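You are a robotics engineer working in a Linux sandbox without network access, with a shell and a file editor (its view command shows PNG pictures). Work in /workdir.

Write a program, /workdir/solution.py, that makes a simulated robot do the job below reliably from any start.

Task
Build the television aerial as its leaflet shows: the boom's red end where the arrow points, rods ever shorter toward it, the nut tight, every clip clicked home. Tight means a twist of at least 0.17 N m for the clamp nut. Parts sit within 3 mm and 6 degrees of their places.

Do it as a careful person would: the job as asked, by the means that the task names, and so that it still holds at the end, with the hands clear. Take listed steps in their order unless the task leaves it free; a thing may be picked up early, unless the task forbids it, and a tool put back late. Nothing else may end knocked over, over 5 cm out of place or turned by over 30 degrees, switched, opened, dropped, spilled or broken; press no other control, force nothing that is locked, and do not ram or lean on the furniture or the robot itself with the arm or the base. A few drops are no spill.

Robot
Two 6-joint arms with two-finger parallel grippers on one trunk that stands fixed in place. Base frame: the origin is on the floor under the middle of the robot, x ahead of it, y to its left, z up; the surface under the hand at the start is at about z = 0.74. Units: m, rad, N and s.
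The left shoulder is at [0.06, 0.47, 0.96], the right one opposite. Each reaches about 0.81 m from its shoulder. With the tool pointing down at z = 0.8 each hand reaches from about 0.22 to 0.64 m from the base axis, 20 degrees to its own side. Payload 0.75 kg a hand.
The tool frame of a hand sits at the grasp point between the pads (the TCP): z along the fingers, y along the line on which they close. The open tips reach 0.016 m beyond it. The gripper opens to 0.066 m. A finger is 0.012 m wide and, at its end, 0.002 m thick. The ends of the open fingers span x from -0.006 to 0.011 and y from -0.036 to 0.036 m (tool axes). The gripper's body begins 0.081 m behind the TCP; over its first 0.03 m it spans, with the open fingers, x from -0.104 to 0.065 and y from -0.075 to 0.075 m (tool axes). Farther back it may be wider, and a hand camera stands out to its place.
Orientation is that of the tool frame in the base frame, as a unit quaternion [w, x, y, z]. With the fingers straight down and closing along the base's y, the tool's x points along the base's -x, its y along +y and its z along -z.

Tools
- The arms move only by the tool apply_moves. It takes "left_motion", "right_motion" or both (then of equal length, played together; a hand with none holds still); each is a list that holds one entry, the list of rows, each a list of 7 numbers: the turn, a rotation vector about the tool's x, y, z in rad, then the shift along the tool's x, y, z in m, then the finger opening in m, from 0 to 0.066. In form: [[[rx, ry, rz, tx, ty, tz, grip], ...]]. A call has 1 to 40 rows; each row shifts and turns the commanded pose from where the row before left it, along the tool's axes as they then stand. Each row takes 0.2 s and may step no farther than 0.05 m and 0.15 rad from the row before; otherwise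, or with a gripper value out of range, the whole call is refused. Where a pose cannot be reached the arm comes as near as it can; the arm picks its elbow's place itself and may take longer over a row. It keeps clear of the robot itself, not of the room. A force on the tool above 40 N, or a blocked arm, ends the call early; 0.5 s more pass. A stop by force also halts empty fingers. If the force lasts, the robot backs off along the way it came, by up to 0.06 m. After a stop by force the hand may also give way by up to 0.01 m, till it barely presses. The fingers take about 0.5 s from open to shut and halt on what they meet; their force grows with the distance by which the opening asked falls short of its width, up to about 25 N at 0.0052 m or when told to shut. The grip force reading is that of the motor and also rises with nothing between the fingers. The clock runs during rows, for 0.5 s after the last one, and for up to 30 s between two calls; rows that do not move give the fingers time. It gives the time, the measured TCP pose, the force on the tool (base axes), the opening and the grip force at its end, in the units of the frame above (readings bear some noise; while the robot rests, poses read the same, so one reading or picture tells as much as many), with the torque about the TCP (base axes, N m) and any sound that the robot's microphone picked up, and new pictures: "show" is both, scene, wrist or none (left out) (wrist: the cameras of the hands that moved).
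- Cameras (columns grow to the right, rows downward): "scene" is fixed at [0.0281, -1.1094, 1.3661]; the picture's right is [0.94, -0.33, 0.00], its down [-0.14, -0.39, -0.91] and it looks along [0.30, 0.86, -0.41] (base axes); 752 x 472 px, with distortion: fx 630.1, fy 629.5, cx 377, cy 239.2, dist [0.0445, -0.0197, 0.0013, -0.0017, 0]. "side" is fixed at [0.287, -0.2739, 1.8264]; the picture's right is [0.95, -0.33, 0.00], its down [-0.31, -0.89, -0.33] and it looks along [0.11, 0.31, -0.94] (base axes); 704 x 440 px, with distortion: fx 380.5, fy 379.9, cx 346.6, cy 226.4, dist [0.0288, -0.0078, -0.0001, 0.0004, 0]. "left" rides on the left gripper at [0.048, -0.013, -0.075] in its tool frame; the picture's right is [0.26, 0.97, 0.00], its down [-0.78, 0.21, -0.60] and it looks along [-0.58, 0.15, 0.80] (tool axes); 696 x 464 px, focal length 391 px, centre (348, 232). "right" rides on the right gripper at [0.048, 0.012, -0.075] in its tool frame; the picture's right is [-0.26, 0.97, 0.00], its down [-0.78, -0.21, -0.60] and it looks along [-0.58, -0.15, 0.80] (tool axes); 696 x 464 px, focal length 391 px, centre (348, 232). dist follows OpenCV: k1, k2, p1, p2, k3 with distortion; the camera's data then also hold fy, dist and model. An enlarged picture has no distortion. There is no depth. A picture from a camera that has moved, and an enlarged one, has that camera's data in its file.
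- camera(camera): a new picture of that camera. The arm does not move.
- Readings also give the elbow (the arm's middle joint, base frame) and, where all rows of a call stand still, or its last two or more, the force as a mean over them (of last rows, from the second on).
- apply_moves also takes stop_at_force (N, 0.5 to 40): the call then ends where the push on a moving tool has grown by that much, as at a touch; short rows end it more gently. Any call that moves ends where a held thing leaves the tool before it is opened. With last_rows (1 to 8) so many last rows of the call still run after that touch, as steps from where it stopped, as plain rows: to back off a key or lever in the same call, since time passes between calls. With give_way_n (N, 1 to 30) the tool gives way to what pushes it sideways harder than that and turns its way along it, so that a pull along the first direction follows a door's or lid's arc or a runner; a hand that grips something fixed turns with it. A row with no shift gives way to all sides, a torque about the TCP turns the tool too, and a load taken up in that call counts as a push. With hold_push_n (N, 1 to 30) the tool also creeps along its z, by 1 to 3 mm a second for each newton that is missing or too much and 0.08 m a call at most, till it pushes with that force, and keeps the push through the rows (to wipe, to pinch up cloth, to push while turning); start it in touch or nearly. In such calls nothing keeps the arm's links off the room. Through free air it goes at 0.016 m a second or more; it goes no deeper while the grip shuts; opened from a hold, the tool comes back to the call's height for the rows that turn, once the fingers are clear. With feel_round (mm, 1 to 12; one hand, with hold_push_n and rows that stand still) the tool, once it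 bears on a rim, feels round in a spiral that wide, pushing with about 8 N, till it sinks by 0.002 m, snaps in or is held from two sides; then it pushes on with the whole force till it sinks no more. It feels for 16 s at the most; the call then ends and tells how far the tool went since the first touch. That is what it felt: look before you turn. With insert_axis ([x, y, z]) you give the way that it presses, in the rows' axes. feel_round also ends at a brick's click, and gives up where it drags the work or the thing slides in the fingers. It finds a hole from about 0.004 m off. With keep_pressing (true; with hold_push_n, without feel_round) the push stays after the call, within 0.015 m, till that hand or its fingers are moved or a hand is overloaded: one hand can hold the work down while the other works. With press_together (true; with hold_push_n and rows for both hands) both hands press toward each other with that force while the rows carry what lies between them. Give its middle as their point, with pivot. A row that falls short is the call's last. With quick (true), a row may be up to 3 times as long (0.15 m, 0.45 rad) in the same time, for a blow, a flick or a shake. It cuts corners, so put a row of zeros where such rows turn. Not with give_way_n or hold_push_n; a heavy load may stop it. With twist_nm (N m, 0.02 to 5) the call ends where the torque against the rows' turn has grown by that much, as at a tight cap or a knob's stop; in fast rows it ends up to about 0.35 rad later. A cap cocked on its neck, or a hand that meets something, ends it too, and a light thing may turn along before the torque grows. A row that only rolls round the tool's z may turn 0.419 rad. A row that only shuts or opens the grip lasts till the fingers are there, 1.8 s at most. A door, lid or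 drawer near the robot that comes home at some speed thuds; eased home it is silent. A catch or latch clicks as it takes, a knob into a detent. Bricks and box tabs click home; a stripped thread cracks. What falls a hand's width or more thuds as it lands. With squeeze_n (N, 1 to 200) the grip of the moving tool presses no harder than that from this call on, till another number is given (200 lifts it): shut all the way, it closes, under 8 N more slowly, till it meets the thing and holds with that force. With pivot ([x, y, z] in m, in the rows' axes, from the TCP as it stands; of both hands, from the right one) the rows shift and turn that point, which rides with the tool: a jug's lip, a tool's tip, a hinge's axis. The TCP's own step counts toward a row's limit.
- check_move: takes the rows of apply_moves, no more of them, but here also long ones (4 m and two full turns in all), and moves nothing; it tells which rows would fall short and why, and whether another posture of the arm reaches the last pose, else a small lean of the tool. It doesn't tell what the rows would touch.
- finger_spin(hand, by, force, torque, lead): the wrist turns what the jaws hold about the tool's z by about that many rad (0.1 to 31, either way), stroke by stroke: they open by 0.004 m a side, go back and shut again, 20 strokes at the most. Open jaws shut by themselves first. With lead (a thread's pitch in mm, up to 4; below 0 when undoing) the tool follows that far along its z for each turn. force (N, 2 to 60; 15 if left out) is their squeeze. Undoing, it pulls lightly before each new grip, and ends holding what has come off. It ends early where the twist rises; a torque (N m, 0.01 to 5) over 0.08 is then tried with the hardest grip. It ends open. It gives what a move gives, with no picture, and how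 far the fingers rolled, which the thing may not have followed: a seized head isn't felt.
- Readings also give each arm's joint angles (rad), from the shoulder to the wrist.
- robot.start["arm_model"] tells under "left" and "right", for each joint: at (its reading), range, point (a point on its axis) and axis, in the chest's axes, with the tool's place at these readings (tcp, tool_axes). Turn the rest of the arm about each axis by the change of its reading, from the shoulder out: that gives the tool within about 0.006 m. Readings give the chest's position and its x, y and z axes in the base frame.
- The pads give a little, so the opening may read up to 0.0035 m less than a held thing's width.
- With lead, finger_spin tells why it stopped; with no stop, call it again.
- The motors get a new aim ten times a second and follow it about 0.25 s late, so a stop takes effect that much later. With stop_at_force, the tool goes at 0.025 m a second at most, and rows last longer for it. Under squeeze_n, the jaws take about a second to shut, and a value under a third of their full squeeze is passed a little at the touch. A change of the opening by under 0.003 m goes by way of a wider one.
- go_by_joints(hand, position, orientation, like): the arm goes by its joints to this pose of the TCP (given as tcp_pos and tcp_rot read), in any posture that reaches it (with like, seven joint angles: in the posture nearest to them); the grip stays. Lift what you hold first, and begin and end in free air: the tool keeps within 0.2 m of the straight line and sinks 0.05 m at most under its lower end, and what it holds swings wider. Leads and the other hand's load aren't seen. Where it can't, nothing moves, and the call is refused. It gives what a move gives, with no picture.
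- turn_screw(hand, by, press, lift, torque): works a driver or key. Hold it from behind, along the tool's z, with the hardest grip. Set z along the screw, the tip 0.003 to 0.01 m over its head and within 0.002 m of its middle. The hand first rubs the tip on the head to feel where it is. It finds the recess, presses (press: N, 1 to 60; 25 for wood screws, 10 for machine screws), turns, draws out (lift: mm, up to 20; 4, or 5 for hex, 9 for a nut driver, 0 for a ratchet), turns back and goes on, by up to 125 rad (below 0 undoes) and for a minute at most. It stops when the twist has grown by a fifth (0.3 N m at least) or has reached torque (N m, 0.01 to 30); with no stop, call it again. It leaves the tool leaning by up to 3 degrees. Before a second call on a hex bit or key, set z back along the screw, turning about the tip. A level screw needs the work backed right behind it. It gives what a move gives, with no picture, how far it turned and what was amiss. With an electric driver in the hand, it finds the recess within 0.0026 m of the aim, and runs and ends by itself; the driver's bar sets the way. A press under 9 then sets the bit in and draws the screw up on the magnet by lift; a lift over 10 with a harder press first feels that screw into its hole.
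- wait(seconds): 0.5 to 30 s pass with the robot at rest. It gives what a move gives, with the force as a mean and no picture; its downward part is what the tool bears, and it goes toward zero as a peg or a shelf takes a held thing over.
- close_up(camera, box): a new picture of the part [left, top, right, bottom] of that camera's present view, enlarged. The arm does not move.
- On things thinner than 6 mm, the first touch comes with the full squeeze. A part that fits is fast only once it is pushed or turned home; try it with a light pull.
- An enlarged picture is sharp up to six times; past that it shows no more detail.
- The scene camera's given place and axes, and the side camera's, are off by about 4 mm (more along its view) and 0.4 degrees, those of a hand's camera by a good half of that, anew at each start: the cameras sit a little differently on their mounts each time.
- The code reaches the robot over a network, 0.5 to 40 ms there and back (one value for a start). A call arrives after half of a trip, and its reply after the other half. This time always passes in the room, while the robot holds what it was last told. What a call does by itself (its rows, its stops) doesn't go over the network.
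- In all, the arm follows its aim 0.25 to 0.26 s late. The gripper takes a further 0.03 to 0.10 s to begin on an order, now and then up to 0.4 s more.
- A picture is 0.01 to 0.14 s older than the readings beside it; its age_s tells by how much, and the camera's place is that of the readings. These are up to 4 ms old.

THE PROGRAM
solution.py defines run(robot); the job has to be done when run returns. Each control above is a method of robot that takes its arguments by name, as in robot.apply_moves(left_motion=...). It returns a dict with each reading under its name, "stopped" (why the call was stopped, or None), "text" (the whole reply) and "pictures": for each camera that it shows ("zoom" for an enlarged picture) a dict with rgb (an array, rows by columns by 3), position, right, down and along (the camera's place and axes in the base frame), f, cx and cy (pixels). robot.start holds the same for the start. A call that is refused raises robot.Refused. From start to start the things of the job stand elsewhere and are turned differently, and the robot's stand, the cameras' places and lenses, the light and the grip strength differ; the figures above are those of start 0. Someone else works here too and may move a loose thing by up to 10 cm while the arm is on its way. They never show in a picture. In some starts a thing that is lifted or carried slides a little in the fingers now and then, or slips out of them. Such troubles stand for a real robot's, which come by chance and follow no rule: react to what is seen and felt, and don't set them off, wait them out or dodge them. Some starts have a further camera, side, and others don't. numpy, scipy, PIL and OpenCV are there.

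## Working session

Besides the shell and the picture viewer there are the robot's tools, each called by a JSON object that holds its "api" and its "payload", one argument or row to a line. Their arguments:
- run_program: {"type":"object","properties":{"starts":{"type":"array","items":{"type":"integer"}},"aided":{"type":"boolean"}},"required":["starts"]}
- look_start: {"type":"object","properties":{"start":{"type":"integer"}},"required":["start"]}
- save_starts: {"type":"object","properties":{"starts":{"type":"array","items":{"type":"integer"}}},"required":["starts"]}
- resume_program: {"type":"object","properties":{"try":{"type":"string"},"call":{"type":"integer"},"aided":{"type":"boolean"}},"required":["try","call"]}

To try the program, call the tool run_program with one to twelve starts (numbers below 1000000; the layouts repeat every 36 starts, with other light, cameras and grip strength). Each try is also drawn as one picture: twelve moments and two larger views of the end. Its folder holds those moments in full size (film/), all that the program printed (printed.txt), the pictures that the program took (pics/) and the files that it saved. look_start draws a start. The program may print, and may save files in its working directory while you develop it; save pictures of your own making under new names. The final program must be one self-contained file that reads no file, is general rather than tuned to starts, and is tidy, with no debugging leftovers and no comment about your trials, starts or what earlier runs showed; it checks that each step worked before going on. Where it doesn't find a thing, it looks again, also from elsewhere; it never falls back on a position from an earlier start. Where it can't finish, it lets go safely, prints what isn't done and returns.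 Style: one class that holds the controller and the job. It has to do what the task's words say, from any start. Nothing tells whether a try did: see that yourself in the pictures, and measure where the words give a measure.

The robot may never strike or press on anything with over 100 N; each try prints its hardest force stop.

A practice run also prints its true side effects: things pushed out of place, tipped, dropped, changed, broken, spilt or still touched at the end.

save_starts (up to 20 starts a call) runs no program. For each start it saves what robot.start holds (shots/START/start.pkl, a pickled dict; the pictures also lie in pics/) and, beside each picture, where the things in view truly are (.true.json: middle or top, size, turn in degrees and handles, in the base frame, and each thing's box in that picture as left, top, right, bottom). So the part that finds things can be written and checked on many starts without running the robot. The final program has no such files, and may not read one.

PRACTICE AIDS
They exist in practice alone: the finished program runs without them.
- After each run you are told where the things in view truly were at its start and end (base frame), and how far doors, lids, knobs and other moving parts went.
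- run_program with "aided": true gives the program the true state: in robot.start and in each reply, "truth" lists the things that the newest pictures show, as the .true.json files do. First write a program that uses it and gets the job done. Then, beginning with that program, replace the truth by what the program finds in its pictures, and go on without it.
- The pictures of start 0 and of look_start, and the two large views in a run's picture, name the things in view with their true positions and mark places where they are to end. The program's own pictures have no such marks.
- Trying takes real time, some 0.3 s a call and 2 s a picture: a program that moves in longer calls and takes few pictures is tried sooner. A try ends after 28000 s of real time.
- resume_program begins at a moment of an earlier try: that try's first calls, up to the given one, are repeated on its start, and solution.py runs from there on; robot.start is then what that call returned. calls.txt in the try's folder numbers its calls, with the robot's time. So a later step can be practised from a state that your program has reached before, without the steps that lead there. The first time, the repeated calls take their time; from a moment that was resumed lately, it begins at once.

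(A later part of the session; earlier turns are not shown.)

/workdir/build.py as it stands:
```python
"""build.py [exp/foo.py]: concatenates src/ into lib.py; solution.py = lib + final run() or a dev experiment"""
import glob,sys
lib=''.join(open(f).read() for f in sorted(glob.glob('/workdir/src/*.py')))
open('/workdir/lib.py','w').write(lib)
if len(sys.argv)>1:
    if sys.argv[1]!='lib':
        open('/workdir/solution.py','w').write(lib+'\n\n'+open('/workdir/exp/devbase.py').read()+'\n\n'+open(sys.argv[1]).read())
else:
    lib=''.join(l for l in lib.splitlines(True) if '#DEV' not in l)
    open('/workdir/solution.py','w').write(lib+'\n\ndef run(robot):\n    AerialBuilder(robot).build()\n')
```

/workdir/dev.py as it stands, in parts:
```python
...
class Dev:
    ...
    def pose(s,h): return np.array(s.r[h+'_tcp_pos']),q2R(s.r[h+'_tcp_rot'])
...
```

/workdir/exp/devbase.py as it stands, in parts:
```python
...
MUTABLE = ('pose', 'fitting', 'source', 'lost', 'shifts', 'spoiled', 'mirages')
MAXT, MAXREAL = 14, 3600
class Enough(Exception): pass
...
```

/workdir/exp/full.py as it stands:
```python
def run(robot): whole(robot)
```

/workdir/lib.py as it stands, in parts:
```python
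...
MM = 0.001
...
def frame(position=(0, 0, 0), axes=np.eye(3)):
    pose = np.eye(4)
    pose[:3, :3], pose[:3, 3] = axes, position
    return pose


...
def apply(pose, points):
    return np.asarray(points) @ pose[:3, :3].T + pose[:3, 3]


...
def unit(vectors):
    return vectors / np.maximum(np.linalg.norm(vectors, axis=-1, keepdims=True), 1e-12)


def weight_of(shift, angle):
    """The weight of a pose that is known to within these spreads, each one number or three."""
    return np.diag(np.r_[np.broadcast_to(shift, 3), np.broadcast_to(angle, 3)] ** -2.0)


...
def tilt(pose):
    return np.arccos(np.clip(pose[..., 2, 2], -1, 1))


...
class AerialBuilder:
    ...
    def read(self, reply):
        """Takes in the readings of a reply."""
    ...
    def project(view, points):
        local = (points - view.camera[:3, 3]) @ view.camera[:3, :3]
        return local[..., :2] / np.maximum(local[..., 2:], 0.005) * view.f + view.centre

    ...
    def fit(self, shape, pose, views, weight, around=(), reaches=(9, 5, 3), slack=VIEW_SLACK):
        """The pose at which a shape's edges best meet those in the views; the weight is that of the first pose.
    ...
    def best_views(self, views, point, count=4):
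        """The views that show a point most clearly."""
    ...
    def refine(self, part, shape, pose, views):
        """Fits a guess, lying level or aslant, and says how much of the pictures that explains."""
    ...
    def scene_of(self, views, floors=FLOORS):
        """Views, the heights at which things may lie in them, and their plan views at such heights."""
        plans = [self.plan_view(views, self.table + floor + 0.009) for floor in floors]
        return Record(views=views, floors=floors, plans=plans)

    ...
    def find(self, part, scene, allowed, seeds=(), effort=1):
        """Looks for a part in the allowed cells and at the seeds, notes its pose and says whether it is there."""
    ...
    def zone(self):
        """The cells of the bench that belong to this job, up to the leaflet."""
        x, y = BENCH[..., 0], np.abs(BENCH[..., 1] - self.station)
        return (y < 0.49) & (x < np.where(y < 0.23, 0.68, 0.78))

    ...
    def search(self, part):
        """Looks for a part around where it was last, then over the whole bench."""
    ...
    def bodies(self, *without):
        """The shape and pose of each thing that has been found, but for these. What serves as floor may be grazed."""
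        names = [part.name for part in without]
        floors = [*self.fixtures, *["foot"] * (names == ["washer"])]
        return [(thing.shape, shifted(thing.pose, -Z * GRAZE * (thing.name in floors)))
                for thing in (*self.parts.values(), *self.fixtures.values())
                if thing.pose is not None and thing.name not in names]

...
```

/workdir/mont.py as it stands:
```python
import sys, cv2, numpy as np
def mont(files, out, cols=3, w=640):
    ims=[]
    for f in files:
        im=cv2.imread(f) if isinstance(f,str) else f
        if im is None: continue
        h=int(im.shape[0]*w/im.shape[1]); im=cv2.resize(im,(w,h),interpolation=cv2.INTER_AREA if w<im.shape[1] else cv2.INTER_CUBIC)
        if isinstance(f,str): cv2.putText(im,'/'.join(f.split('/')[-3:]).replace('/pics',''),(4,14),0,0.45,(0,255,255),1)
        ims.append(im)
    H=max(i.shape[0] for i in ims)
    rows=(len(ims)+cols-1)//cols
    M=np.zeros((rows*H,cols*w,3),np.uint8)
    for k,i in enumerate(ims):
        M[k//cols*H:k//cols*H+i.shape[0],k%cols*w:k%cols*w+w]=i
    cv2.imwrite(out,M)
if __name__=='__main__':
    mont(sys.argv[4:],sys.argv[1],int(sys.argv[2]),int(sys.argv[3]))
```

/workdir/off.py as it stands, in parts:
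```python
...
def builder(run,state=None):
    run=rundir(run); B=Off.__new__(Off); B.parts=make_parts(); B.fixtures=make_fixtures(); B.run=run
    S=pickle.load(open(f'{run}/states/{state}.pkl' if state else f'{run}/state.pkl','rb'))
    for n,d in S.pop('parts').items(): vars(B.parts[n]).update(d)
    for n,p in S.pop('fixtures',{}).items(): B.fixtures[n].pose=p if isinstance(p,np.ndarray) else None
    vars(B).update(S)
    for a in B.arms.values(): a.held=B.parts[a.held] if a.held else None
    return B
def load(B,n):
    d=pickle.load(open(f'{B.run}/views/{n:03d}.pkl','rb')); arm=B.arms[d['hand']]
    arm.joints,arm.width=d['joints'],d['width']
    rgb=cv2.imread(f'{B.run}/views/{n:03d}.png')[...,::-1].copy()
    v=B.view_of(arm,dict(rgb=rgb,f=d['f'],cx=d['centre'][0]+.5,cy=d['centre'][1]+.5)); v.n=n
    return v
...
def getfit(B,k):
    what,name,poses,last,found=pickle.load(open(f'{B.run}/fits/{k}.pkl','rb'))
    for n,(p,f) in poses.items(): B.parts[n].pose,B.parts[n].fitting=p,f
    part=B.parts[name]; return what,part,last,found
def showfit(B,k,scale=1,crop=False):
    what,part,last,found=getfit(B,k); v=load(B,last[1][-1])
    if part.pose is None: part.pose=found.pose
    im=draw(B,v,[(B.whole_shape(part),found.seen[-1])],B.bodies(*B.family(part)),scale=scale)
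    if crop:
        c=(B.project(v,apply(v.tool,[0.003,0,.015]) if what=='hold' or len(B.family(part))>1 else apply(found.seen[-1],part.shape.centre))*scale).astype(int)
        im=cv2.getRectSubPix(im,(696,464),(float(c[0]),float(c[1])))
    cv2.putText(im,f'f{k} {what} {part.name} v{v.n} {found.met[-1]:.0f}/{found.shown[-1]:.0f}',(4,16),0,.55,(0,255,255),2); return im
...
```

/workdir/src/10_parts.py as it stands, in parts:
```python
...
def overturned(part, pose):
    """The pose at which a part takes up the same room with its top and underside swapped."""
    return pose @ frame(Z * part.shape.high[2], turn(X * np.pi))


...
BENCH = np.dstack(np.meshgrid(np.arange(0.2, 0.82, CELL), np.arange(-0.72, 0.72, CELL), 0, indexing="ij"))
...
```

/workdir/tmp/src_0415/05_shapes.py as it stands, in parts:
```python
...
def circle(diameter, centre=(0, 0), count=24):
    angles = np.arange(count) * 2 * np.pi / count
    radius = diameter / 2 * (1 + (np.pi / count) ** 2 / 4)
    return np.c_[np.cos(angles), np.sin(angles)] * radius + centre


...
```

```bash
cd /workdir && cat > tknob.py <<'E'
from off import *
for run in sys.argv[1:]:
    B=builder(run,15); V=[load(B,n) for n in range(28)]; sc=B.scene_of(V)
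    B.note=lambda *a:None
    for name in ('knob','cover'):
        p=B.parts[name]; old=p.pose; p.pose=None
        ok=B.find(p,sc,B.zone()&((BENCH[...,1]-B.station)<0.13))
        rs=sorted(B.found[2],key=lambda f:-f.merit)[:4]
        print(run,name,ok,'old',old[:3,3]*1e3,old[:3,2],'new',p.pose[:3,3]*1e3,p.pose[:3,2],' '.join('%.0f(t%.0f,%.0f)'%(f.merit,np.degrees(tilt(f.pose)),np.degrees(np.arccos(np.clip(f.pose[:3,2]@p.pose[:3,2],-1,1)))) for f in rs))
        if name=='knob': print('    flip',[round(B.refine(p,p.shape,q,V).merit) for q in (p.pose,overturned(p,p.pose))])
E
export OMP_NUM_THREADS=1; python3 tknob.py 050_start24 050_start27 050_start21 048_start37
```

```text
050_start24 knob True old [ 367.62 -213.09  749.58] [-0.16 -0.99  0.  ] new [ 365.09 -228.93  749.72] [ 0.15  0.99 -0.  ] 128(t90,0) 127(t90,180) 67(t27,77) 59(t22,102)
    flip [129, 128]
050_start24 cover True old [ 349.62 -434.54  743.9 ] [-0.   -0.19  0.98] new [ 349.63 -434.56  743.89] [-0.   -0.18  0.98] 216(t11,0) 132(t89,91) 111(t79,77) 104(t0,11)
050_start27 knob True old [ 288.59 -252.33  747.29] [-0.99  0.12  0.05] new [ 272.62 -250.4   748.07] [ 0.99 -0.12 -0.05] 74(t93,0) 71(t87,180) 32(t39,98) 29(t29,79)
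    flip [72, 71]
050_start27 cover True old [ 317.4  -445.24  735.41] [-0.  0.  1.] new [ 317.51 -445.29  735.34] [ 0. -0.  1.] 255(t0,0) 254(t0,0) 112(t91,91) 102(t90,90)
050_start21 knob True old [ 301.9  -395.9   747.81] [-0. -0.  1.] new [ 301.92 -395.88  747.79] [-0. -0.  1.] 96(t0,0) 86(t1,1) 86(t1,1) 53(t82,82)
    flip [97, 87]
050_start21 cover True old [ 408.05 -432.64  744.9 ] [-0.01 -0.18  0.98] new [ 408.01 -432.62  745.07] [-0.01 -0.18  0.98] 201(t10,0) 95(t94,84) 79(t91,87) 74(t90,81)
048_start37 knob True old [ 335.56 -182.42  745.2 ] [-0.02  0.45  0.89] new [ 335.56 -182.42  745.2 ] [-0.02  0.45  0.89] 134(t27,0) 133(t26,1) 133(t27,0) 49(t90,87)
    flip [135, 129]
048_start37 cover True old [ 454.26 -100.04  741.95] [-0. -0.  1.] new [ 454.26 -100.04  741.94] [-0. -0.  1.] 274(t0,0) 112(t10,10) 69(t90,90) 59(t89,90)
```

```bash
cd /workdir && python3 off.py 050_start27 z44 z64 z69 && python3 - <<'E'
from off import *
B=builder('050_start27'); ims=[]
for k in (44,64,69):
    what,part,last,found=getfit(B,k); v=load(B,last[1][-1]); c=B.project(v,apply(found.seen[-1],part.shape.centre))
    ims.append(cv2.resize(cv2.getRectSubPix(v.rgb[...,::-1].copy(),(232,155),tuple(map(float,c))),None,fx=3,fy=3,interpolation=cv2.INTER_CUBIC))
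for k in (44,64,69): ims.append(showfit(B,k,3,True))
mont(ims,'tmp/m.png',3,500)
E
```

```text
(no output)
```

View /workdir/tmp/m.png

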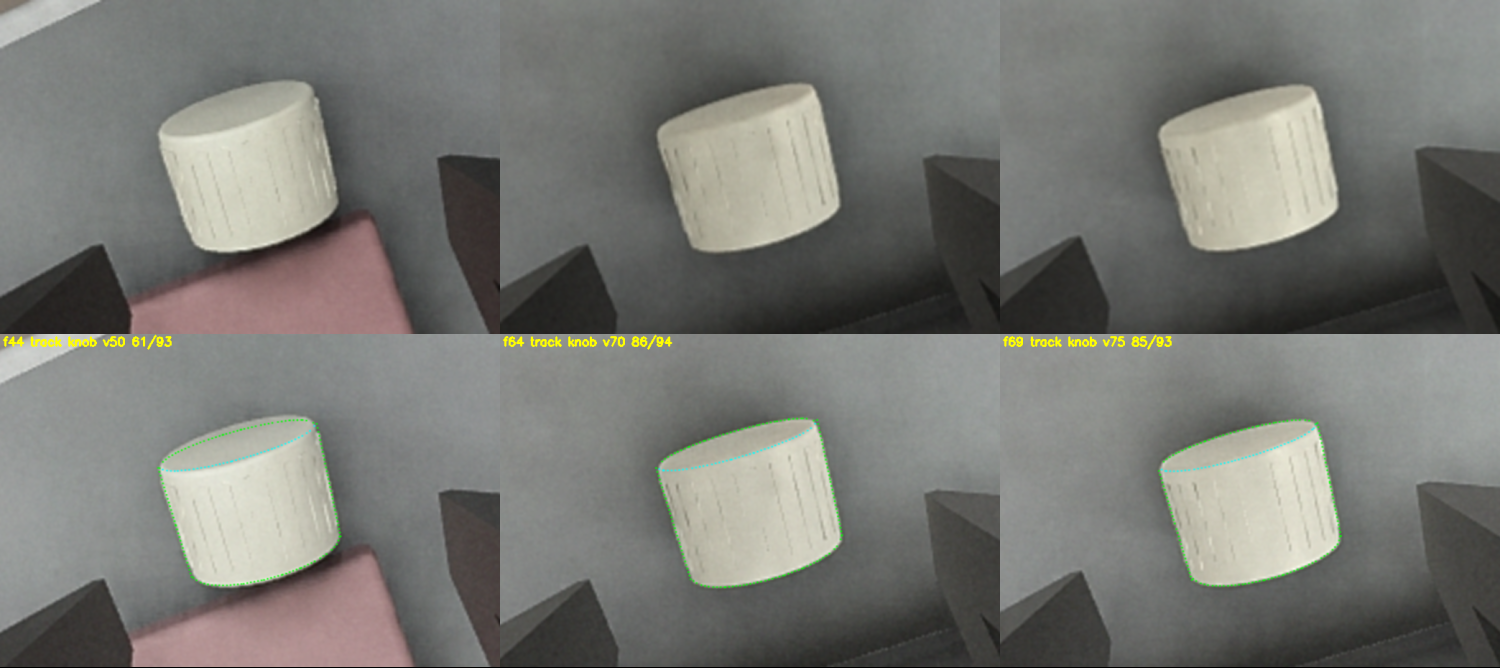

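```bash
cd /workdir && python3 - <<'E'
from off import *
B=builder('050_start24'); ims=[]
for k in (35,36,127,131,132,184):
    what,part,last,found=getfit(B,k); v=load(B,last[1][-1]); c=B.project(v,apply(found.seen[-1],part.shape.centre))
    ims.append(cv2.resize(cv2.getRectSubPix(v.rgb[...,::-1].copy(),(180,120),tuple(map(float,c))),None,fx=3,fy=3,interpolation=cv2.INTER_CUBIC))
mont(ims,'tmp/m.png',3,500)
E
cat src/55_fit.py | head -130
```

```text
    # -------------------------------------------------- fitting shapes to views

    def outline(self, shape, pose, view, spacing):
        """Points on the edges of a shape that face the camera, so many pixels apart."""
        towards = apply(inverse(pose), view.camera[:3, 3]) - (shape.start + shape.end) / 2
        first, second = (shape.first * towards).sum(1) > 0, (shape.second * towards).sum(1) > 0
        rim = first != second
        shown = np.flatnonzero(rim | (first & second & ~shape.smooth))
        along, towards, corner = (shape.end - shape.start)[shown], towards[shown], shape.corner[shown]
        across = np.cross(along, towards) / (towards ** 2).sum(1, keepdims=True)
        lengths = np.linalg.norm(across, axis=1) * view.f
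        ends = np.cumsum(lengths)
        marks = np.arange(spacing / 2, ends[-1], spacing)
        index = np.searchsorted(ends, marks)
        across = unit(across) * np.where((across * corner).sum(1, keepdims=True) < 0, -1, 1)
        bulge = np.where(rim[shown, None], across, unit(corner)) - corner
        edge, share = shown[index], (ends[index] - marks) / lengths[index]
        points = shape.start[edge] + share[:, None] * along[index] + shape.rounding[edge] * bulge[index]
        world = apply(pose, points)
        pixels = self.project(view, world)
        normals = unit((across[index] @ pose[:3, :3].T @ view.camera[:3, :3])[:, :2])
        inside = np.all((pixels > 4) & (pixels < view.size - 5), axis=1)
        inside &= np.linalg.norm(world - view.camera[:3, 3], axis=1) > 0.045
        return pick(Record(edge=edge, share=share, points=points, world=world, pixels=pixels, normals=normals,
                           rim=rim[edge], flat=shape.flat[edge], paint=shape.paint[edge]), inside)

    def fingers(self, tool, width):
        """The shape and pose of both fingers."""
        return [(shape, tool @ frame(Y * side * width / 2)) for side, shape in FINGERS.items()]

    @staticmethod
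    def hidden(view, points, bodies):
        """Which points these shapes, at their poses, hide from the camera."""
        eye, result = view.camera[:3, 3], np.zeros(len(points), bool)
        rays = unit(points - eye)
        for shape, pose in bodies:
            close = ~result & (np.linalg.norm(np.cross(rays, apply(pose, shape.centre) - eye), axis=1) < shape.radius)
            if close.any():
                back = inverse(pose)
                result[close] = hides(shape, apply(back, points[close]), apply(back, eye))
        return result

    def free_mask(self, view):
        """The part of a picture that the fingers leave free."""
        if "free" not in view.cache:
            mask = np.full(view.size[::-1], 255, np.uint8)
            for shape, pose in self.fingers(view.tool, view.width):
                for corners in shape.corners:
                    hull = cv2.convexHull(np.int32(self.project(view, apply(pose, corners))))
                    cv2.fillConvexPoly(mask, hull, 0)
            view.cache["free"] = mask
        return view.cache["free"]

    def gain(self, view):
        """The factors that rid a picture of its colour cast and bring it to a standard exposure."""
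        if "gain" not in view.cache:
            pixels = view.rgb[::4, ::4][self.free_mask(view)[::4, ::4] > 0] / view.arm.cast
            view.cache["gain"] = np.float32(np.clip(160 / np.percentile(pixels.mean(1), 70), 0.7, 1.3) / view.arm.cast)
        return view.cache["gain"]

    def colours(self, view):
        return view.rgb * self.gain(view)

    def find_edges(self, view, outline, reach):
        """Across each point of an outline: where the picture has edges, and how well each suits."""
        steps = np.arange(-reach - 4, reach + 5)
        along = outline.normals[:, ::-1] * [1.3, -1.3]
        grid = np.float32(outline.pixels[:, None] + outline.normals[:, None] * steps[:, None])
        strips = [cv2.remap(view.rgb, grid + np.float32(along * side)[:, None], None, cv2.INTER_LINEAR,
                            borderMode=cv2.BORDER_REPLICATE) * self.gain(view) for side in (-1, 0, 1)]
        profile = sum(strips) / 3
        slope = np.sqrt(((profile[:, 2:] - profile[:, :-2]) ** 2).mean(2))
        skew = np.sqrt(((strips[2] - strips[0])[:, 4:-4] ** 2).mean(2))
        before, middle, after = slope[:, 2:-4], slope[:, 3:-3], slope[:, 4:-2]
        offsets = steps[4:-4] + (after - before) / np.maximum(2 * (2 * middle - before - after), 1e-3)
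        contrast = np.maximum(middle - np.minimum(slope[:, :-6], slope[:, 6:]) - 0.5 * skew, 0) ** 2
        merit = contrast / (contrast + 0.5 * profile[:, 4:-4].mean(2) + 4) * ((middle > before) & (middle >= after))
        like = likeness(profile, outline.paint[:, None])
        inner, outer = like[:, 2:-6], like[:, 6:-2]
        suits = np.where(outline.rim[:, None], inner, np.where(
            outline.flat[:, None], np.maximum(inner, outer), np.minimum(inner, outer)))
        return np.clip(offsets, -reach - 1, reach + 1), merit * suits

    def pixel_slopes(self, view, outline, origin):
        """How far each outline point moves across its edge as the pose is nudged."""
        local = (outline.world - view.camera[:3, 3]) @ view.camera[:3, :3]
        depth = -(outline.normals * local[:, :2]).sum(1) / local[:, 2]
        push = (np.c_[outline.normals, depth] * view.f / local[:, 2:]) @ view.camera[:3, :3].T
        return np.c_[push, np.cross(outline.world - origin, push)]

    def visible_outline(self, shape, pose, view, around, spacing=4):
        outline = self.outline(shape, pose, view, spacing)
        return pick(outline, ~self.hidden(view, outline.world, [(shape, pose), *around, *view.blockers]))

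    def fit(self, shape, pose, views, weight, around=(), reaches=(9, 5, 3), slack=VIEW_SLACK):
        """The pose at which a shape's edges best meet those in the views; the weight is that of the first pose.

        Each view may differ from the common pose by its slack, and show the shape a little swollen by glare."""
        prior, own, slack = pose, np.zeros((len(views), 7)), np.r_[slack, GLARE] ** 2
        for reach in reaches:
            evidence = []
            for index, view in enumerate(views):
                outline = self.visible_outline(shape, nudged(pose, own[index, :6]), view, around, max(reach * 0.6, 3))
                if len(outline.edge) > 2:
                    slopes = np.c_[self.pixel_slopes(view, outline, pose[:3, 3]), outline.rim]
                    offsets, merit = self.find_edges(view, outline, reach)
                    evidence.append((index, outline, slopes, offsets + slopes[:, :6] @ own[index, :6, None], merit))
            step, total = np.zeros(7), weight
            for share in (0.7, 0.55, 0.4, 0.3, 0.25):
                width, total, pull, each = max(share * reach, 0.8), weight, weight @ difference(prior, pose), []
                for index, outline, slopes, offsets, merit in evidence:
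                    votes = merit * np.exp(-0.5 * ((offsets - (slopes @ (step + own[index]))[:, None]) / width) ** 2)
                    weighted = slopes.T * PAINT_TRUST[outline.paint] / (votes.sum(1) + 0.15) / (0.8 + width) ** 2
                    stiffness, force = weighted * votes.sum(1) @ slopes, weighted @ (votes * offsets).sum(1)
                    soften = np.linalg.inv(np.eye(7) + stiffness * slack)
                    each.append((index, soften @ stiffness, soften @ force))
                    total, pull = total + each[-1][1][:6, :6], pull + each[-1][2][:6]
                step[:6] = np.linalg.solve(total, pull)
                for index, stiffness, force in each:
                    own[index] = slack * (force - stiffness @ step)
            pose = nudged(pose, step[:6])
        met, shown = np.zeros((2, len(views)))
        for index, outline, slopes, offsets, merit in evidence:
            best = (merit * np.exp(-0.5 * (offsets - (slopes @ (step + own[index]))[:, None]) ** 2)).max(1)
            worth = np.where(outline.rim | outline.flat, 1, 0.4) * np.sqrt(PAINT_TRUST[outline.paint])
            met[index], shown[index] = best @ worth, worth.sum()
        return Record(pose=pose, weight=total, seen=[nudged(pose, step[:6]) for step in own], met=met, shown=shown,
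                      score=met.sum() / (shown.sum() + 8))
```

View /workdir/tmp/m.png

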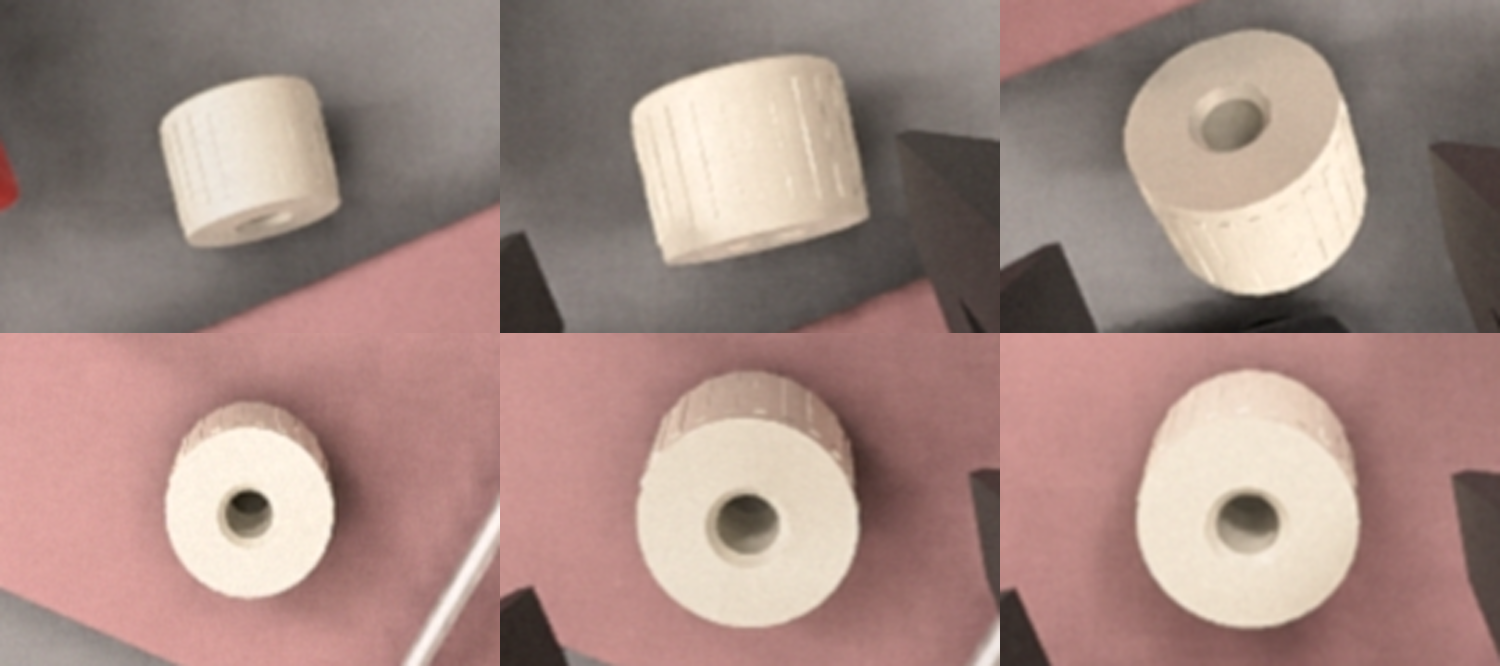

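```bash
cd /workdir && grep -n "def circle" -A6 src/05_shapes.py && cat > twayup.py <<'E'
from off import *
import re
def test(run):
    B=builder(run); log=open(B.run+'/log.txt').read().split('\n'); out=[]
    for i,l in enumerate(log):
        m=re.search(r' f(\d+) track (knob) v \[(\d+), (\d+)\]',l)
        if not m: continue
        what,part,last,found=getfit(B,int(m[1]))
        view=load(B,int(m[4])); pose=found.seen[-1]
        facing=unit(view.camera[:3,3]-apply(pose,part.shape.centre))@pose[:3,2]
        end=pose@frame(Z*part.shape.high[2]*(facing>0))
        middle,ring=(cv2.remap(view.rgb,np.float32(B.project(view,apply(end,np.pad(circle(d),((0,0),(0,1)))*MM)))[None],None,cv2.INTER_LINEAR).mean(2) for d in (3,13))
        out.append('f%s %.2f:%.2f'%(m[1],facing,middle.min()/np.median(ring)))
        if len(out)>6: break
    print(run,' | '.join(out),flush=True)
for r in sys.argv[1:]: test(r)
E
export OMP_NUM_THREADS=1; python3 twayup.py runs/050_* runs/048_* runs/046_*
```

```text
78:def circle(diameter, centre=(0, 0), count=24):
79-    angles = np.arange(count) * 2 * np.pi / count
80-    radius = diameter / 2 * (1 + (np.pi / count) ** 2 / 4)
81-    return np.c_[np.cos(angles), np.sin(angles)] * radius + centre
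82-
83-
84-def tube(start, end, diameter, paint):
runs/050_start20 f32 0.93:0.99 | f149 0.87:0.94 | f185 0.93:0.99 | f206 0.93:0.96 | f228 0.97:0.98 | f262 0.87:0.96 | f282 0.93:0.99
runs/050_start21 f51 0.86:0.95
runs/050_start22 f46 0.93:0.98
runs/050_start23 f46 0.87:0.98
runs/050_start24 f36 0.15:0.94 | f48 0.17:0.88 | f127 0.76:0.70 | f132 0.93:0.31 | f184 0.93:0.31 | f240 0.93:0.30 | f300 0.93:0.31
runs/050_start25 f36 0.92:1.00
runs/050_start26 f44 0.87:0.99
runs/050_start27 f44 0.22:0.98 | f49 0.22:0.99 | f54 0.22:0.98 | f59 0.22:0.99 | f64 0.21:0.97 | f69 0.22:0.95 | f74 0.21:0.96
runs/048_start36 f40 0.85:0.96
runs/048_start37 f36 0.88:0.94
runs/048_start38 f44 0.87:0.95
runs/048_start39 f41 0.92:0.98
runs/048_start41 f32 0.92:0.99 | f48 0.92:0.99
runs/048_start49 f36 0.86:0.99
runs/048_start51 f46 0.97:0.99
runs/048_start53 f31 0.87:0.97
runs/046_start10 f36 0.93:0.96
runs/046_start40 f41 0.78:1.00
runs/046_start43 f28 0.92:1.01 | f36 0.86:0.97
runs/046_start45 f36 0.92:0.99
runs/046_start47 f51 0.93:0.95
runs/046_start48 f41 0.93:0.99
runs/046_start50 f38 0.96:0.95 | f54 0.79:1.01
runs/046_start6 f36 0.93:0.99
```

```bash
cd /workdir && cat > tknob.py <<'E'
from off import *
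for run in sys.argv[1:]:
    B=builder(run,15); V=[load(B,n) for n in range(28)]; p=B.parts['knob']
    f=B.refine(p,p.shape,p.pose,V); views=B.best_views(V,apply(p.pose,p.shape.centre),9); out=[]
    f=B.fit(p.shape,f.pose,views,weight_of(0.002,0.03),B.bodies(p))
    for view,pose,met,shown in zip(views,f.seen,f.met,f.shown):
        facing=unit(view.camera[:3,3]-apply(pose,p.shape.centre))@pose[:3,2]
        end=pose@frame(Z*p.shape.high[2]*(facing>0))
        middle,ring=(cv2.remap(view.rgb,np.float32(B.project(view,apply(end,np.pad(circle(d),((0,0),(0,1)))*MM)))[None],None,cv2.INTER_LINEAR).mean(2) for d in (3,13))
        out.append('%.2f:%.2f(%.1f)'%(facing,middle.min()/np.median(ring),met/(shown+8)))
    print(run,' | '.join(out),flush=True)
E
export OMP_NUM_THREADS=1; python3 tknob.py runs/050_* runs/048_*
```

```text
runs/050_start20 0.86:0.99(0.7) | 0.94:0.99(0.6) | 0.86:1.00(0.6)
runs/050_start21 0.91:0.99(0.8) | 0.97:0.98(0.7) | 0.82:0.99(0.5) | 0.87:1.00(0.6)
runs/050_start22 0.90:1.00(0.7) | 0.93:0.99(0.6) | 0.73:0.99(0.7) | 0.71:0.99(0.6) | 0.74:0.99(0.6)
runs/050_start23 0.95:0.98(0.8) | 0.87:1.00(0.8) | 0.86:1.00(0.7) | 0.59:0.99(0.6) | 0.75:0.99(0.6) | 0.74:0.99(0.6) | 0.55:0.99(0.6) | 0.53:0.99(0.5) | 0.52:0.99(0.2)
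runs/050_start24 -0.45:0.98(0.6) | -0.24:0.96(0.6) | -0.10:0.92(0.7) | -0.43:0.99(0.6) | 0.69:0.48(0.7) | -0.57:1.02(0.6) | 0.17:0.90(0.6) | -0.96:1.01(0.2)
runs/050_start25 0.83:1.00(0.7) | 0.93:1.00(0.6) | 0.84:1.00(0.6)Traceback (most recent call last):
  File "/workdir/tknob.py", line 3, in <module>
    B=builder(run,15); V=[load(B,n) for n in range(28)]; p=B.parts['knob']
  File "/workdir/off.py", line 12, in builder
    S=pickle.load(open(f'{run}/states/{state}.pkl' if state else f'{run}/state.pkl','rb'))
                  ~~~~^^^^^^^^^^^^^^^^^^^^^^^^^^^^^^^^^^^^^^^^^^^^^^^^^^^^^^^^^^^^^^^^^^^
FileNotFoundError: [Errno 2] No such file or directory: 'runs/050_start26/states/15.pkl'
```

```bash
cd /workdir && sed -i 's/MAXT, MAXREAL = 14, 3600/MAXT, MAXREAL = 12, 2700/' exp/devbase.py && python3 build.py exp/full.py && cp -r src tmp/src_0545 && df -h /workdir | tail -1
```

```text
/dev/vda        252G   18G   64G  22% /
```

{"api": "run_program", "payload": {
  "starts": [60,63,56,28,29,30,31,32]
}}

```text
start 60: the program ran to its end; ended at 1020 s after 556 calls; force stops 0; side effects: none; picture: runs/051_start60/film.png
truly, at the start (base frame, m): aerial foot middle [0.589, -0.033, 0.784], turned 62.0 degrees; aerial boom middle [0.33, 0.007, 0.763], turned -90.0 degrees; washer middle [0.335, -0.328, 0.757], turned -90.0 degrees; balun board middle [0.422, -0.104, 0.748], turned -69.0 degrees; clamp nut middle [0.295, -0.226, 0.748], turned -105.0 degrees; gain knob middle [0.368, -0.22, 0.751], turned 172.0 degrees; brown director middle [0.523, 0.393, 0.758], turned -170.0 degrees; red director middle [0.438, 0.332, 0.758], turned 22.0 degrees; orange director middle [0.694, 0.31, 0.75], turned 64.0 degrees; yellow director middle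 [0.334, 0.344, 0.758], turned 1.0 degrees; green director middle [0.429, 0.206, 0.75], turned -81.0 degrees; blue director middle [0.605, 0.316, 0.758], turned 177.0 degrees; purple director middle [0.374, 0.344, 0.758], turned 1.0 degrees; grey director middle [0.567, 0.156, 0.75], turned -62.0 degrees; folded dipole middle [0.5, -0.328, 0.758], turned 0.0 degrees; dipole cover middle [0.351, -0.436, 0.755], turned 172.0 degrees
truly, at the end (base frame, m): aerial foot middle [0.428, -0.091, 0.784], turned 90.0 degrees; aerial boom middle [0.428, -0.088, 0.807], turned 90.0 degrees; balun board middle [0.427, -0.228, 0.827], turned 90.0 degrees; clamp nut middle [0.428, -0.091, 0.824], turned 110.0 degrees; gain knob middle [0.468, -0.091, 0.773], turned 66.0 degrees; brown director middle [0.428, -0.183, 0.817], turned 90.0 degrees; red director middle [0.428, -0.138, 0.817], turned -90.0 degrees; orange director middle [0.429, -0.049, 0.817], turned 90.0 degrees; yellow director middle [0.429, -0.016, 0.817], turned -90.0 degrees; green director middle [0.429, 0.017, 0.817], turned -90.0 degrees; blue director middle [0.429, 0.05, 0.817], turned -90.0 degrees; purple director middle [0.429, 0.083, 0.817], turned -90.0 degrees; grey director middle [0.429, 0.116, 0.817], turned -90.0 degrees; folded dipole middle [0.427, -0.229, 0.816], turned 90.0 degrees; dipole cover middle [0.427, -0.229, 0.83], turned -90.0 degrees; reflector bracket middle [0.427, -0.286, 0.842], turned 90.0 degrees
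Trouble: the red director is not where it was
The aerial is built.
troubles 1

start 63: the program ran to its end; ended at 1252 s after 747 calls; force stops 0; side effects: none; picture: runs/051_start63/film.png
truly, at the start (base frame, m): aerial foot middle [0.55, -0.016, 0.784], turned -120.0 degrees; aerial boom middle [0.33, 0.007, 0.763], turned -90.0 degrees; washer middle [0.335, -0.328, 0.757], turned -90.0 degrees; balun board middle [0.395, -0.046, 0.748], turned -142.0 degrees; clamp nut middle [0.369, -0.289, 0.756], turned 76.0 degrees; gain knob middle [0.28, -0.252, 0.751], turned 81.0 degrees; brown director middle [0.45, 0.204, 0.75], turned 110.0 degrees; red director middle [0.424, 0.352, 0.758], turned 6.0 degrees; orange director middle [0.577, 0.382, 0.758], turned -139.0 degrees; yellow director middle [0.345, 0.335, 0.758], turned -3.0 degrees; green director middle [0.503, 0.361, 0.758], turned 6.0 degrees; blue director middle [0.7, 0.28, 0.75], turned 85.0 degrees; purple director middle [0.456, 0.372, 0.758], turned -173.0 degrees; grey director middle [0.559, 0.181, 0.75], turned 9.0 degrees; folded dipole middle [0.5, -0.328, 0.758], turned 0.0 degrees; dipole cover middle [0.315, -0.446, 0.75], turned 178.0 degrees
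truly, at the end (base frame, m): aerial foot middle [0.429, -0.092, 0.784], turned 88.0 degrees; aerial boom middle [0.429, -0.089, 0.807], turned 88.0 degrees; balun board middle [0.424, -0.23, 0.827], turned 88.0 degrees; clamp nut middle [0.429, -0.092, 0.824], turned -127.0 degrees; gain knob middle [0.469, -0.094, 0.773], turned -32.0 degrees; brown director middle [0.425, -0.184, 0.817], turned 88.0 degrees; red director middle [0.427, -0.139, 0.817], turned 88.0 degrees; orange director middle [0.43, -0.05, 0.817], turned -92.0 degrees; yellow director middle [0.432, -0.017, 0.817], turned -92.0 degrees; green director middle [0.433, 0.016, 0.817], turned 88.0 degrees; blue director middle [0.434, 0.049, 0.817], turned 88.0 degrees; purple director middle [0.435, 0.081, 0.817], turned 88.0 degrees; grey director middle [0.437, 0.114, 0.817], turned 88.0 degrees; folded dipole middle [0.424, -0.23, 0.816], turned 88.0 degrees; dipole cover middle [0.424, -0.23, 0.83], turned 88.0 degrees; reflector bracket middle [0.422, -0.287, 0.842], turned 88.0 degrees
Trouble: the knob lies the other way round
Trouble: the knob lies the other way round
Trouble: the red director is not where it was
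The aerial is built.
troubles 3

start 56: the program ran to its end; ended at 1174 s after 670 calls; force stops 0; side effects: amp bulb tipped; amp bulb was pushed out of place; picture: runs/051_start56/film.png
truly, at the start (base frame, m): aerial foot middle [0.562, -0.06, 0.784], turned 13.0 degrees; aerial boom middle [0.362, -0.064, 0.747], turned 90.0 degrees; washer middle [0.335, -0.428, 0.757], turned -90.0 degrees; balun board middle [0.568, -0.209, 0.748], turned -132.0 degrees; clamp nut middle [0.585, -0.265, 0.748], turned 162.0 degrees; gain knob middle [0.327, -0.357, 0.756], turned -26.0 degrees; brown director middle [0.596, 0.114, 0.75], turned 89.0 degrees; red director middle [0.586, 0.061, 0.75], turned 84.0 degrees; orange director middle [0.664, 0.304, 0.75], turned 111.0 degrees; yellow director middle [0.357, 0.343, 0.75], turned -90.0 degrees; green director middle [0.479, 0.252, 0.758], turned 2.0 degrees; blue director middle [0.559, 0.254, 0.758], turned 2.0 degrees; purple director middle [0.397, 0.242, 0.758], turned -1.0 degrees; grey director middle [0.302, 0.155, 0.756], turned -167.0 degrees; folded dipole middle [0.399, -0.391, 0.758], turned 175.0 degrees; dipole cover middle [0.425, -0.547, 0.75], turned -25.0 degrees
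truly, at the end (base frame, m): aerial foot middle [0.411, -0.072, 0.784], turned 86.0 degrees; aerial boom middle [0.411, -0.07, 0.807], turned 86.0 degrees; balun board middle [0.401, -0.21, 0.827], turned 86.0 degrees; clamp nut middle [0.411, -0.072, 0.824], turned -130.0 degrees; gain knob middle [0.451, -0.075, 0.773], turned 151.0 degrees; brown director middle [0.404, -0.165, 0.817], turned 86.0 degrees; red director middle [0.408, -0.12, 0.817], turned 86.0 degrees; orange director middle [0.414, -0.031, 0.817], turned 86.0 degrees; yellow director middle [0.416, 0.002, 0.817], turned 86.0 degrees; green director middle [0.419, 0.035, 0.817], turned 86.0 degrees; blue director middle [0.421, 0.068, 0.817], turned -94.0 degrees; purple director middle [0.423, 0.101, 0.817], turned -94.0 degrees; grey director middle [0.426, 0.134, 0.817], turned 86.0 degrees; folded dipole middle [0.401, -0.211, 0.816], turned 86.0 degrees; dipole cover middle [0.401, -0.211, 0.83], turned 86.0 degrees; reflector bracket middle [0.397, -0.267, 0.842], turned 86.0 degrees
Trouble: the blue director is not where it was
The aerial is built.
troubles 1

start 28: the program ran to its end; ended at 1196 s after 658 calls; force stops 0; side effects: none; picture: runs/051_start28/film.png
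truly, at the start (base frame, m): aerial foot middle [0.505, -0.074, 0.784], turned -176.0 degrees; aerial boom middle [0.314, -0.099, 0.763], turned -81.0 degrees; washer middle [0.335, -0.428, 0.757], turned -90.0 degrees; balun board middle [0.499, -0.257, 0.748], turned 110.0 degrees; clamp nut middle [0.416, -0.178, 0.748], turned -161.0 degrees; gain knob middle [0.426, -0.275, 0.748], turned -6.0 degrees; brown director middle [0.52, 0.248, 0.758], turned 0.0 degrees; red director middle [0.435, 0.214, 0.758], turned -9.0 degrees; orange director middle [0.6, 0.248, 0.758], turned 0.0 degrees; yellow director middle [0.334, 0.357, 0.746], turned -79.0 degrees; green director middle [0.649, -0.074, 0.75], turned -164.0 degrees; blue director middle [0.683, 0.288, 0.75], turned -23.0 degrees; purple director middle [0.43, 0.097, 0.75], turned -91.0 degrees; grey director middle [0.599, 0.11, 0.75], turned 119.0 degrees; folded dipole middle [0.5, -0.428, 0.758], turned 0.0 degrees; dipole cover middle [0.343, -0.547, 0.75], turned -98.0 degrees
truly, at the end (base frame, m): aerial foot middle [0.427, -0.086, 0.784], turned 90.0 degrees; aerial boom middle [0.426, -0.084, 0.807], turned 90.0 degrees; balun board middle [0.426, -0.224, 0.827], turned 90.0 degrees; clamp nut middle [0.427, -0.086, 0.824], turned -171.0 degrees; gain knob middle [0.467, -0.087, 0.773], turned 94.0 degrees; brown director middle [0.426, -0.179, 0.817], turned -91.0 degrees; red director middle [0.426, -0.134, 0.817], turned 90.0 degrees; orange director middle [0.427, -0.045, 0.817], turned 90.0 degrees; yellow director middle [0.427, -0.012, 0.817], turned 90.0 degrees; green director middle [0.427, 0.021, 0.817], turned 90.0 degrees; blue director middle [0.427, 0.054, 0.817],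 turned 90.0 degrees; purple director middle [0.427, 0.087, 0.817], turned -90.0 degrees; grey director middle [0.428, 0.12, 0.817], turned -91.0 degrees; folded dipole middle [0.426, -0.225, 0.816], turned 90.0 degrees; dipole cover middle [0.426, -0.225, 0.83], turned -91.0 degrees; reflector bracket middle [0.425, -0.282, 0.842], turned 90.0 degrees
The aerial is built.
troubles 0

start 29: the program ran to its end; ended at 1072 s after 603 calls; force stops 0; side effects: none; picture: runs/051_start29/film.png
truly, at the start (base frame, m): aerial foot middle [0.486, -0.065, 0.784], turned -104.0 degrees; aerial boom middle [0.31, -0.1, 0.763], turned -95.0 degrees; washer middle [0.339, -0.458, 0.757], turned -88.0 degrees; balun board middle [0.43, -0.404, 0.756], turned 133.0 degrees; clamp nut middle [0.45, -0.28, 0.748], turned 43.0 degrees; gain knob middle [0.506, -0.24, 0.748], turned -137.0 degrees; brown director middle [0.691, 0.197, 0.75], turned -161.0 degrees; red director middle [0.4, 0.248, 0.758], turned 0.0 degrees; orange director middle [0.6, 0.248, 0.758], turned 0.0 degrees; yellow director middle [0.32, 0.248, 0.758], turned 0.0 degrees; green director middle [0.458, 0.316, 0.758], turned 25.0 degrees; blue director middle [0.623, 0.085, 0.75], turned -14.0 degrees; purple director middle [0.36, 0.248, 0.758], turned 0.0 degrees; grey director middle [0.482, 0.089, 0.75], turned 108.0 degrees; folded dipole middle [0.446, -0.531, 0.758], turned 86.0 degrees; dipole cover middle [0.381, -0.302, 0.75], turned 13.0 degrees
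truly, at the end (base frame, m): aerial foot middle [0.414, -0.072, 0.784], turned 85.0 degrees; aerial boom middle [0.415, -0.068, 0.807], turned 85.0 degrees; balun board middle [0.402, -0.208, 0.827], turned -95.0 degrees; clamp nut middle [0.414, -0.072, 0.824], turned 110.0 degrees; gain knob middle [0.454, -0.075, 0.773], turned -152.0 degrees; brown director middle [0.406, -0.163, 0.817], turned -95.0 degrees; red director middle [0.41, -0.118, 0.817], turned -95.0 degrees; orange director middle [0.418, -0.029, 0.817], turned 85.0 degrees; yellow director middle [0.421, 0.004, 0.817], turned -95.0 degrees; green director middle [0.425, 0.036, 0.817], turned -95.0 degrees; blue director middle [0.428, 0.069, 0.817], turned -95.0 degrees; purple director middle [0.431, 0.102, 0.817], turned -95.0 degrees; grey director middle [0.434, 0.135, 0.817], turned 85.0 degrees; folded dipole middle [0.401, -0.209, 0.816], turned 85.0 degrees; dipole cover middle [0.401, -0.209, 0.83], turned -96.0 degrees; reflector bracket middle [0.396, -0.265, 0.842], turned 85.0 degrees
The aerial is built.
troubles 0

start 30: the program ran to its end; ended at 1410 s after 793 calls; force stops 0; side effects: none; picture: runs/051_start30/film.png
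truly, at the start (base frame, m): aerial foot middle [0.493, -0.045, 0.784], turned 92.0 degrees; aerial boom middle [0.321, -0.041, 0.763], turned -89.0 degrees; washer middle [0.341, -0.376, 0.757], turned -89.0 degrees; balun board middle [0.4, -0.25, 0.748], turned 8.0 degrees; clamp nut middle [0.424, -0.204, 0.748], turned -72.0 degrees; gain knob middle [0.617, -0.497, 0.748], turned 11.0 degrees; brown director middle [0.502, 0.212, 0.757], turned 3.0 degrees; red director middle [0.462, 0.334, 0.758], turned -91.0 degrees; orange director middle [0.583, 0.124, 0.75], turned -40.0 degrees; yellow director middle [0.32, 0.298, 0.758], turned 0.0 degrees; green director middle [0.668, 0.317, 0.75], turned -75.0 degrees; blue director middle [0.56, 0.298, 0.758], turned 0.0 degrees; purple director middle [0.378, 0.081, 0.75], turned 8.0 degrees; grey director middle [0.363, 0.222, 0.758], turned -175.0 degrees; folded dipole middle [0.506, -0.374, 0.758], turned 1.0 degrees; dipole cover middle [0.422, -0.437, 0.758], turned -89.0 degrees
truly, at the end (base frame, m): aerial foot middle [0.42, -0.091, 0.784], turned 90.0 degrees; aerial boom middle [0.42, -0.087, 0.807], turned 89.0 degrees; balun board middle [0.418, -0.228, 0.827], turned -92.0 degrees; clamp nut middle [0.42, -0.091, 0.824], turned 84.0 degrees; gain knob middle [0.46, -0.091, 0.773], turned 30.0 degrees; brown director middle [0.419, -0.182, 0.817], turned -90.0 degrees; red director middle [0.419, -0.137, 0.817], turned -90.0 degrees; orange director middle [0.42, -0.048, 0.817], turned 89.0 degrees; yellow director middle [0.421, -0.015, 0.817], turned -91.0 degrees; green director middle [0.421, 0.018, 0.817], turned -90.0 degrees; blue director middle [0.422, 0.051, 0.817], turned 89.0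 degrees; purple director middle [0.422, 0.084, 0.817], turned 89.0 degrees; grey director middle [0.422, 0.117, 0.817], turned 89.0 degrees; folded dipole middle [0.418, -0.228, 0.816], turned 89.0 degrees; dipole cover middle [0.418, -0.228, 0.83], turned 89.0 degrees; reflector bracket middle [0.417, -0.285, 0.842], turned 90.0 degrees
Trouble: the nut is not where it was
The aerial is built.
troubles 1

start 31: the program ran to its end; ended at 1150 s after 681 calls; force stops 0; side effects: none; picture: runs/051_start31/film.png
truly, at the start (base frame, m): aerial foot middle [0.567, -0.058, 0.784], turned -78.0 degrees; aerial boom middle [0.311, -0.047, 0.763], turned -91.0 degrees; washer middle [0.335, -0.378, 0.757], turned -90.0 degrees; balun board middle [0.412, -0.496, 0.748], turned -16.0 degrees; clamp nut middle [0.348, -0.446, 0.756], turned 159.0 degrees; gain knob middle [0.38, -0.159, 0.748], turned 38.0 degrees; brown director middle [0.531, 0.32, 0.758], turned -28.0 degrees; red director middle [0.4, 0.292, 0.758], turned 3.0 degrees; orange director middle [0.599, 0.303, 0.758], turned 3.0 degrees; yellow director middle [0.409, 0.008, 0.75], turned 14.0 degrees; green director middle [0.575, 0.126, 0.75], turned 104.0 degrees; blue director middle [0.669, 0.248, 0.75], turned -6.0 degrees; purple director middle [0.36, 0.29, 0.758], turned 3.0 degrees; grey director middle [0.445, 0.364, 0.758], turned -169.0 degrees; folded dipole middle [0.442, -0.322, 0.758], turned -71.0 degrees; dipole cover middle [0.478, -0.459, 0.758], turned 176.0 degrees
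truly, at the end (base frame, m): aerial foot middle [0.413, -0.085, 0.784], turned 89.0 degrees; aerial boom middle [0.412, -0.082, 0.807], turned 89.0 degrees; balun board middle [0.411, -0.222, 0.827], turned -90.0 degrees; clamp nut middle [0.413, -0.085, 0.824], turned -55.0 degrees; gain knob middle [0.453, -0.086, 0.773], turned -174.0 degrees; brown director middle [0.411, -0.177, 0.817], turned 89.0 degrees; red director middle [0.412, -0.132, 0.817], turned -91.0 degrees; orange director middle [0.413, -0.043, 0.817], turned 88.0 degrees; yellow director middle [0.413, -0.01, 0.817], turned -91.0 degrees; green director middle [0.414, 0.023, 0.817], turned 89.0 degrees; blue director middle [0.414, 0.056, 0.817], turned 90.0 degrees; purple director middle [0.414, 0.089, 0.817], turned -91.0 degrees; grey director middle [0.415, 0.122, 0.817], turned 89.0 degrees; folded dipole middle [0.411, -0.223, 0.816], turned 90.0 degrees; dipole cover middle [0.411, -0.223, 0.83], turned 89.0 degrees; reflector bracket middle [0.41, -0.28, 0.842], turned 89.0 degrees
Trouble: the grey director is not where it was
Trouble: the dipole is not where it was
The aerial is built.
troubles 2

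start 32: the program ran to its end; ended at 1155 s after 615 calls; force stops 0; side effects: none; picture: runs/051_start32/film.png
truly, at the start (base frame, m): aerial foot middle [0.561, -0.141, 0.784], turned -22.0 degrees; aerial boom middle [0.343, -0.255, 0.764], turned 91.0 degrees; balun board middle [0.476, -0.263, 0.748], turned 155.0 degrees; clamp nut middle [0.391, -0.243, 0.748], turned -158.0 degrees; gain knob middle [0.286, -0.333, 0.752], turned 174.0 degrees; brown director middle [0.517, 0.239, 0.758], turned -5.0 degrees; red director middle [0.416, 0.169, 0.758], turned 17.0 degrees; orange director middle [0.592, 0.072, 0.75], turned 80.0 degrees; yellow director middle [0.318, 0.255, 0.758], turned -5.0 degrees; green director middle [0.455, 0.016, 0.75], turned -93.0 degrees; blue director middle [0.663, 0.208, 0.75], turned 4.0 degrees; purple director middle [0.404, 0.331, 0.758], turned 74.0 degrees; grey director middle [0.618, 0.212, 0.758], turned -172.0 degrees; folded dipole middle [0.455, -0.417, 0.758], turned 81.0 degrees; dipole cover middle [0.319, -0.536, 0.755], turned 68.0 degrees; reflector bracket middle [0.423, -0.336, 0.783], turned -127.0 degrees
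truly, at the end (base frame, m): aerial foot middle [0.424, -0.138, 0.784], turned 89.0 degrees; aerial boom middle [0.424, -0.135, 0.807], turned 89.0 degrees; balun board middle [0.422, -0.275, 0.827], turned -91.0 degrees; clamp nut middle [0.424, -0.138, 0.824], turned 104.0 degrees; gain knob middle [0.464, -0.138, 0.773], turned 133.0 degrees; brown director middle [0.423, -0.23, 0.817], turned -91.0 degrees; red director middle [0.424, -0.185, 0.817], turned -91.0 degrees; orange director middle [0.425, -0.096, 0.817], turned 89.0 degrees; yellow director middle [0.426, -0.063, 0.817], turned 89.0 degrees; green director middle [0.426, -0.03, 0.817], turned 89.0 degrees; blue director middle [0.427, 0.003, 0.817], turned 90.0 degrees; purple director middle [0.427, 0.036, 0.817], turned -91.0 degrees; grey director middle [0.428, 0.069, 0.817], turned -91.0 degrees; folded dipole middle [0.422, -0.276, 0.816], turned 89.0 degrees; dipole cover middle [0.422, -0.276, 0.83], turned 89.0 degrees; reflector bracket middle [0.421, -0.332, 0.842], turned 89.0 degrees
Trouble: the foot is not where it was
The aerial is built.
troubles 1
```

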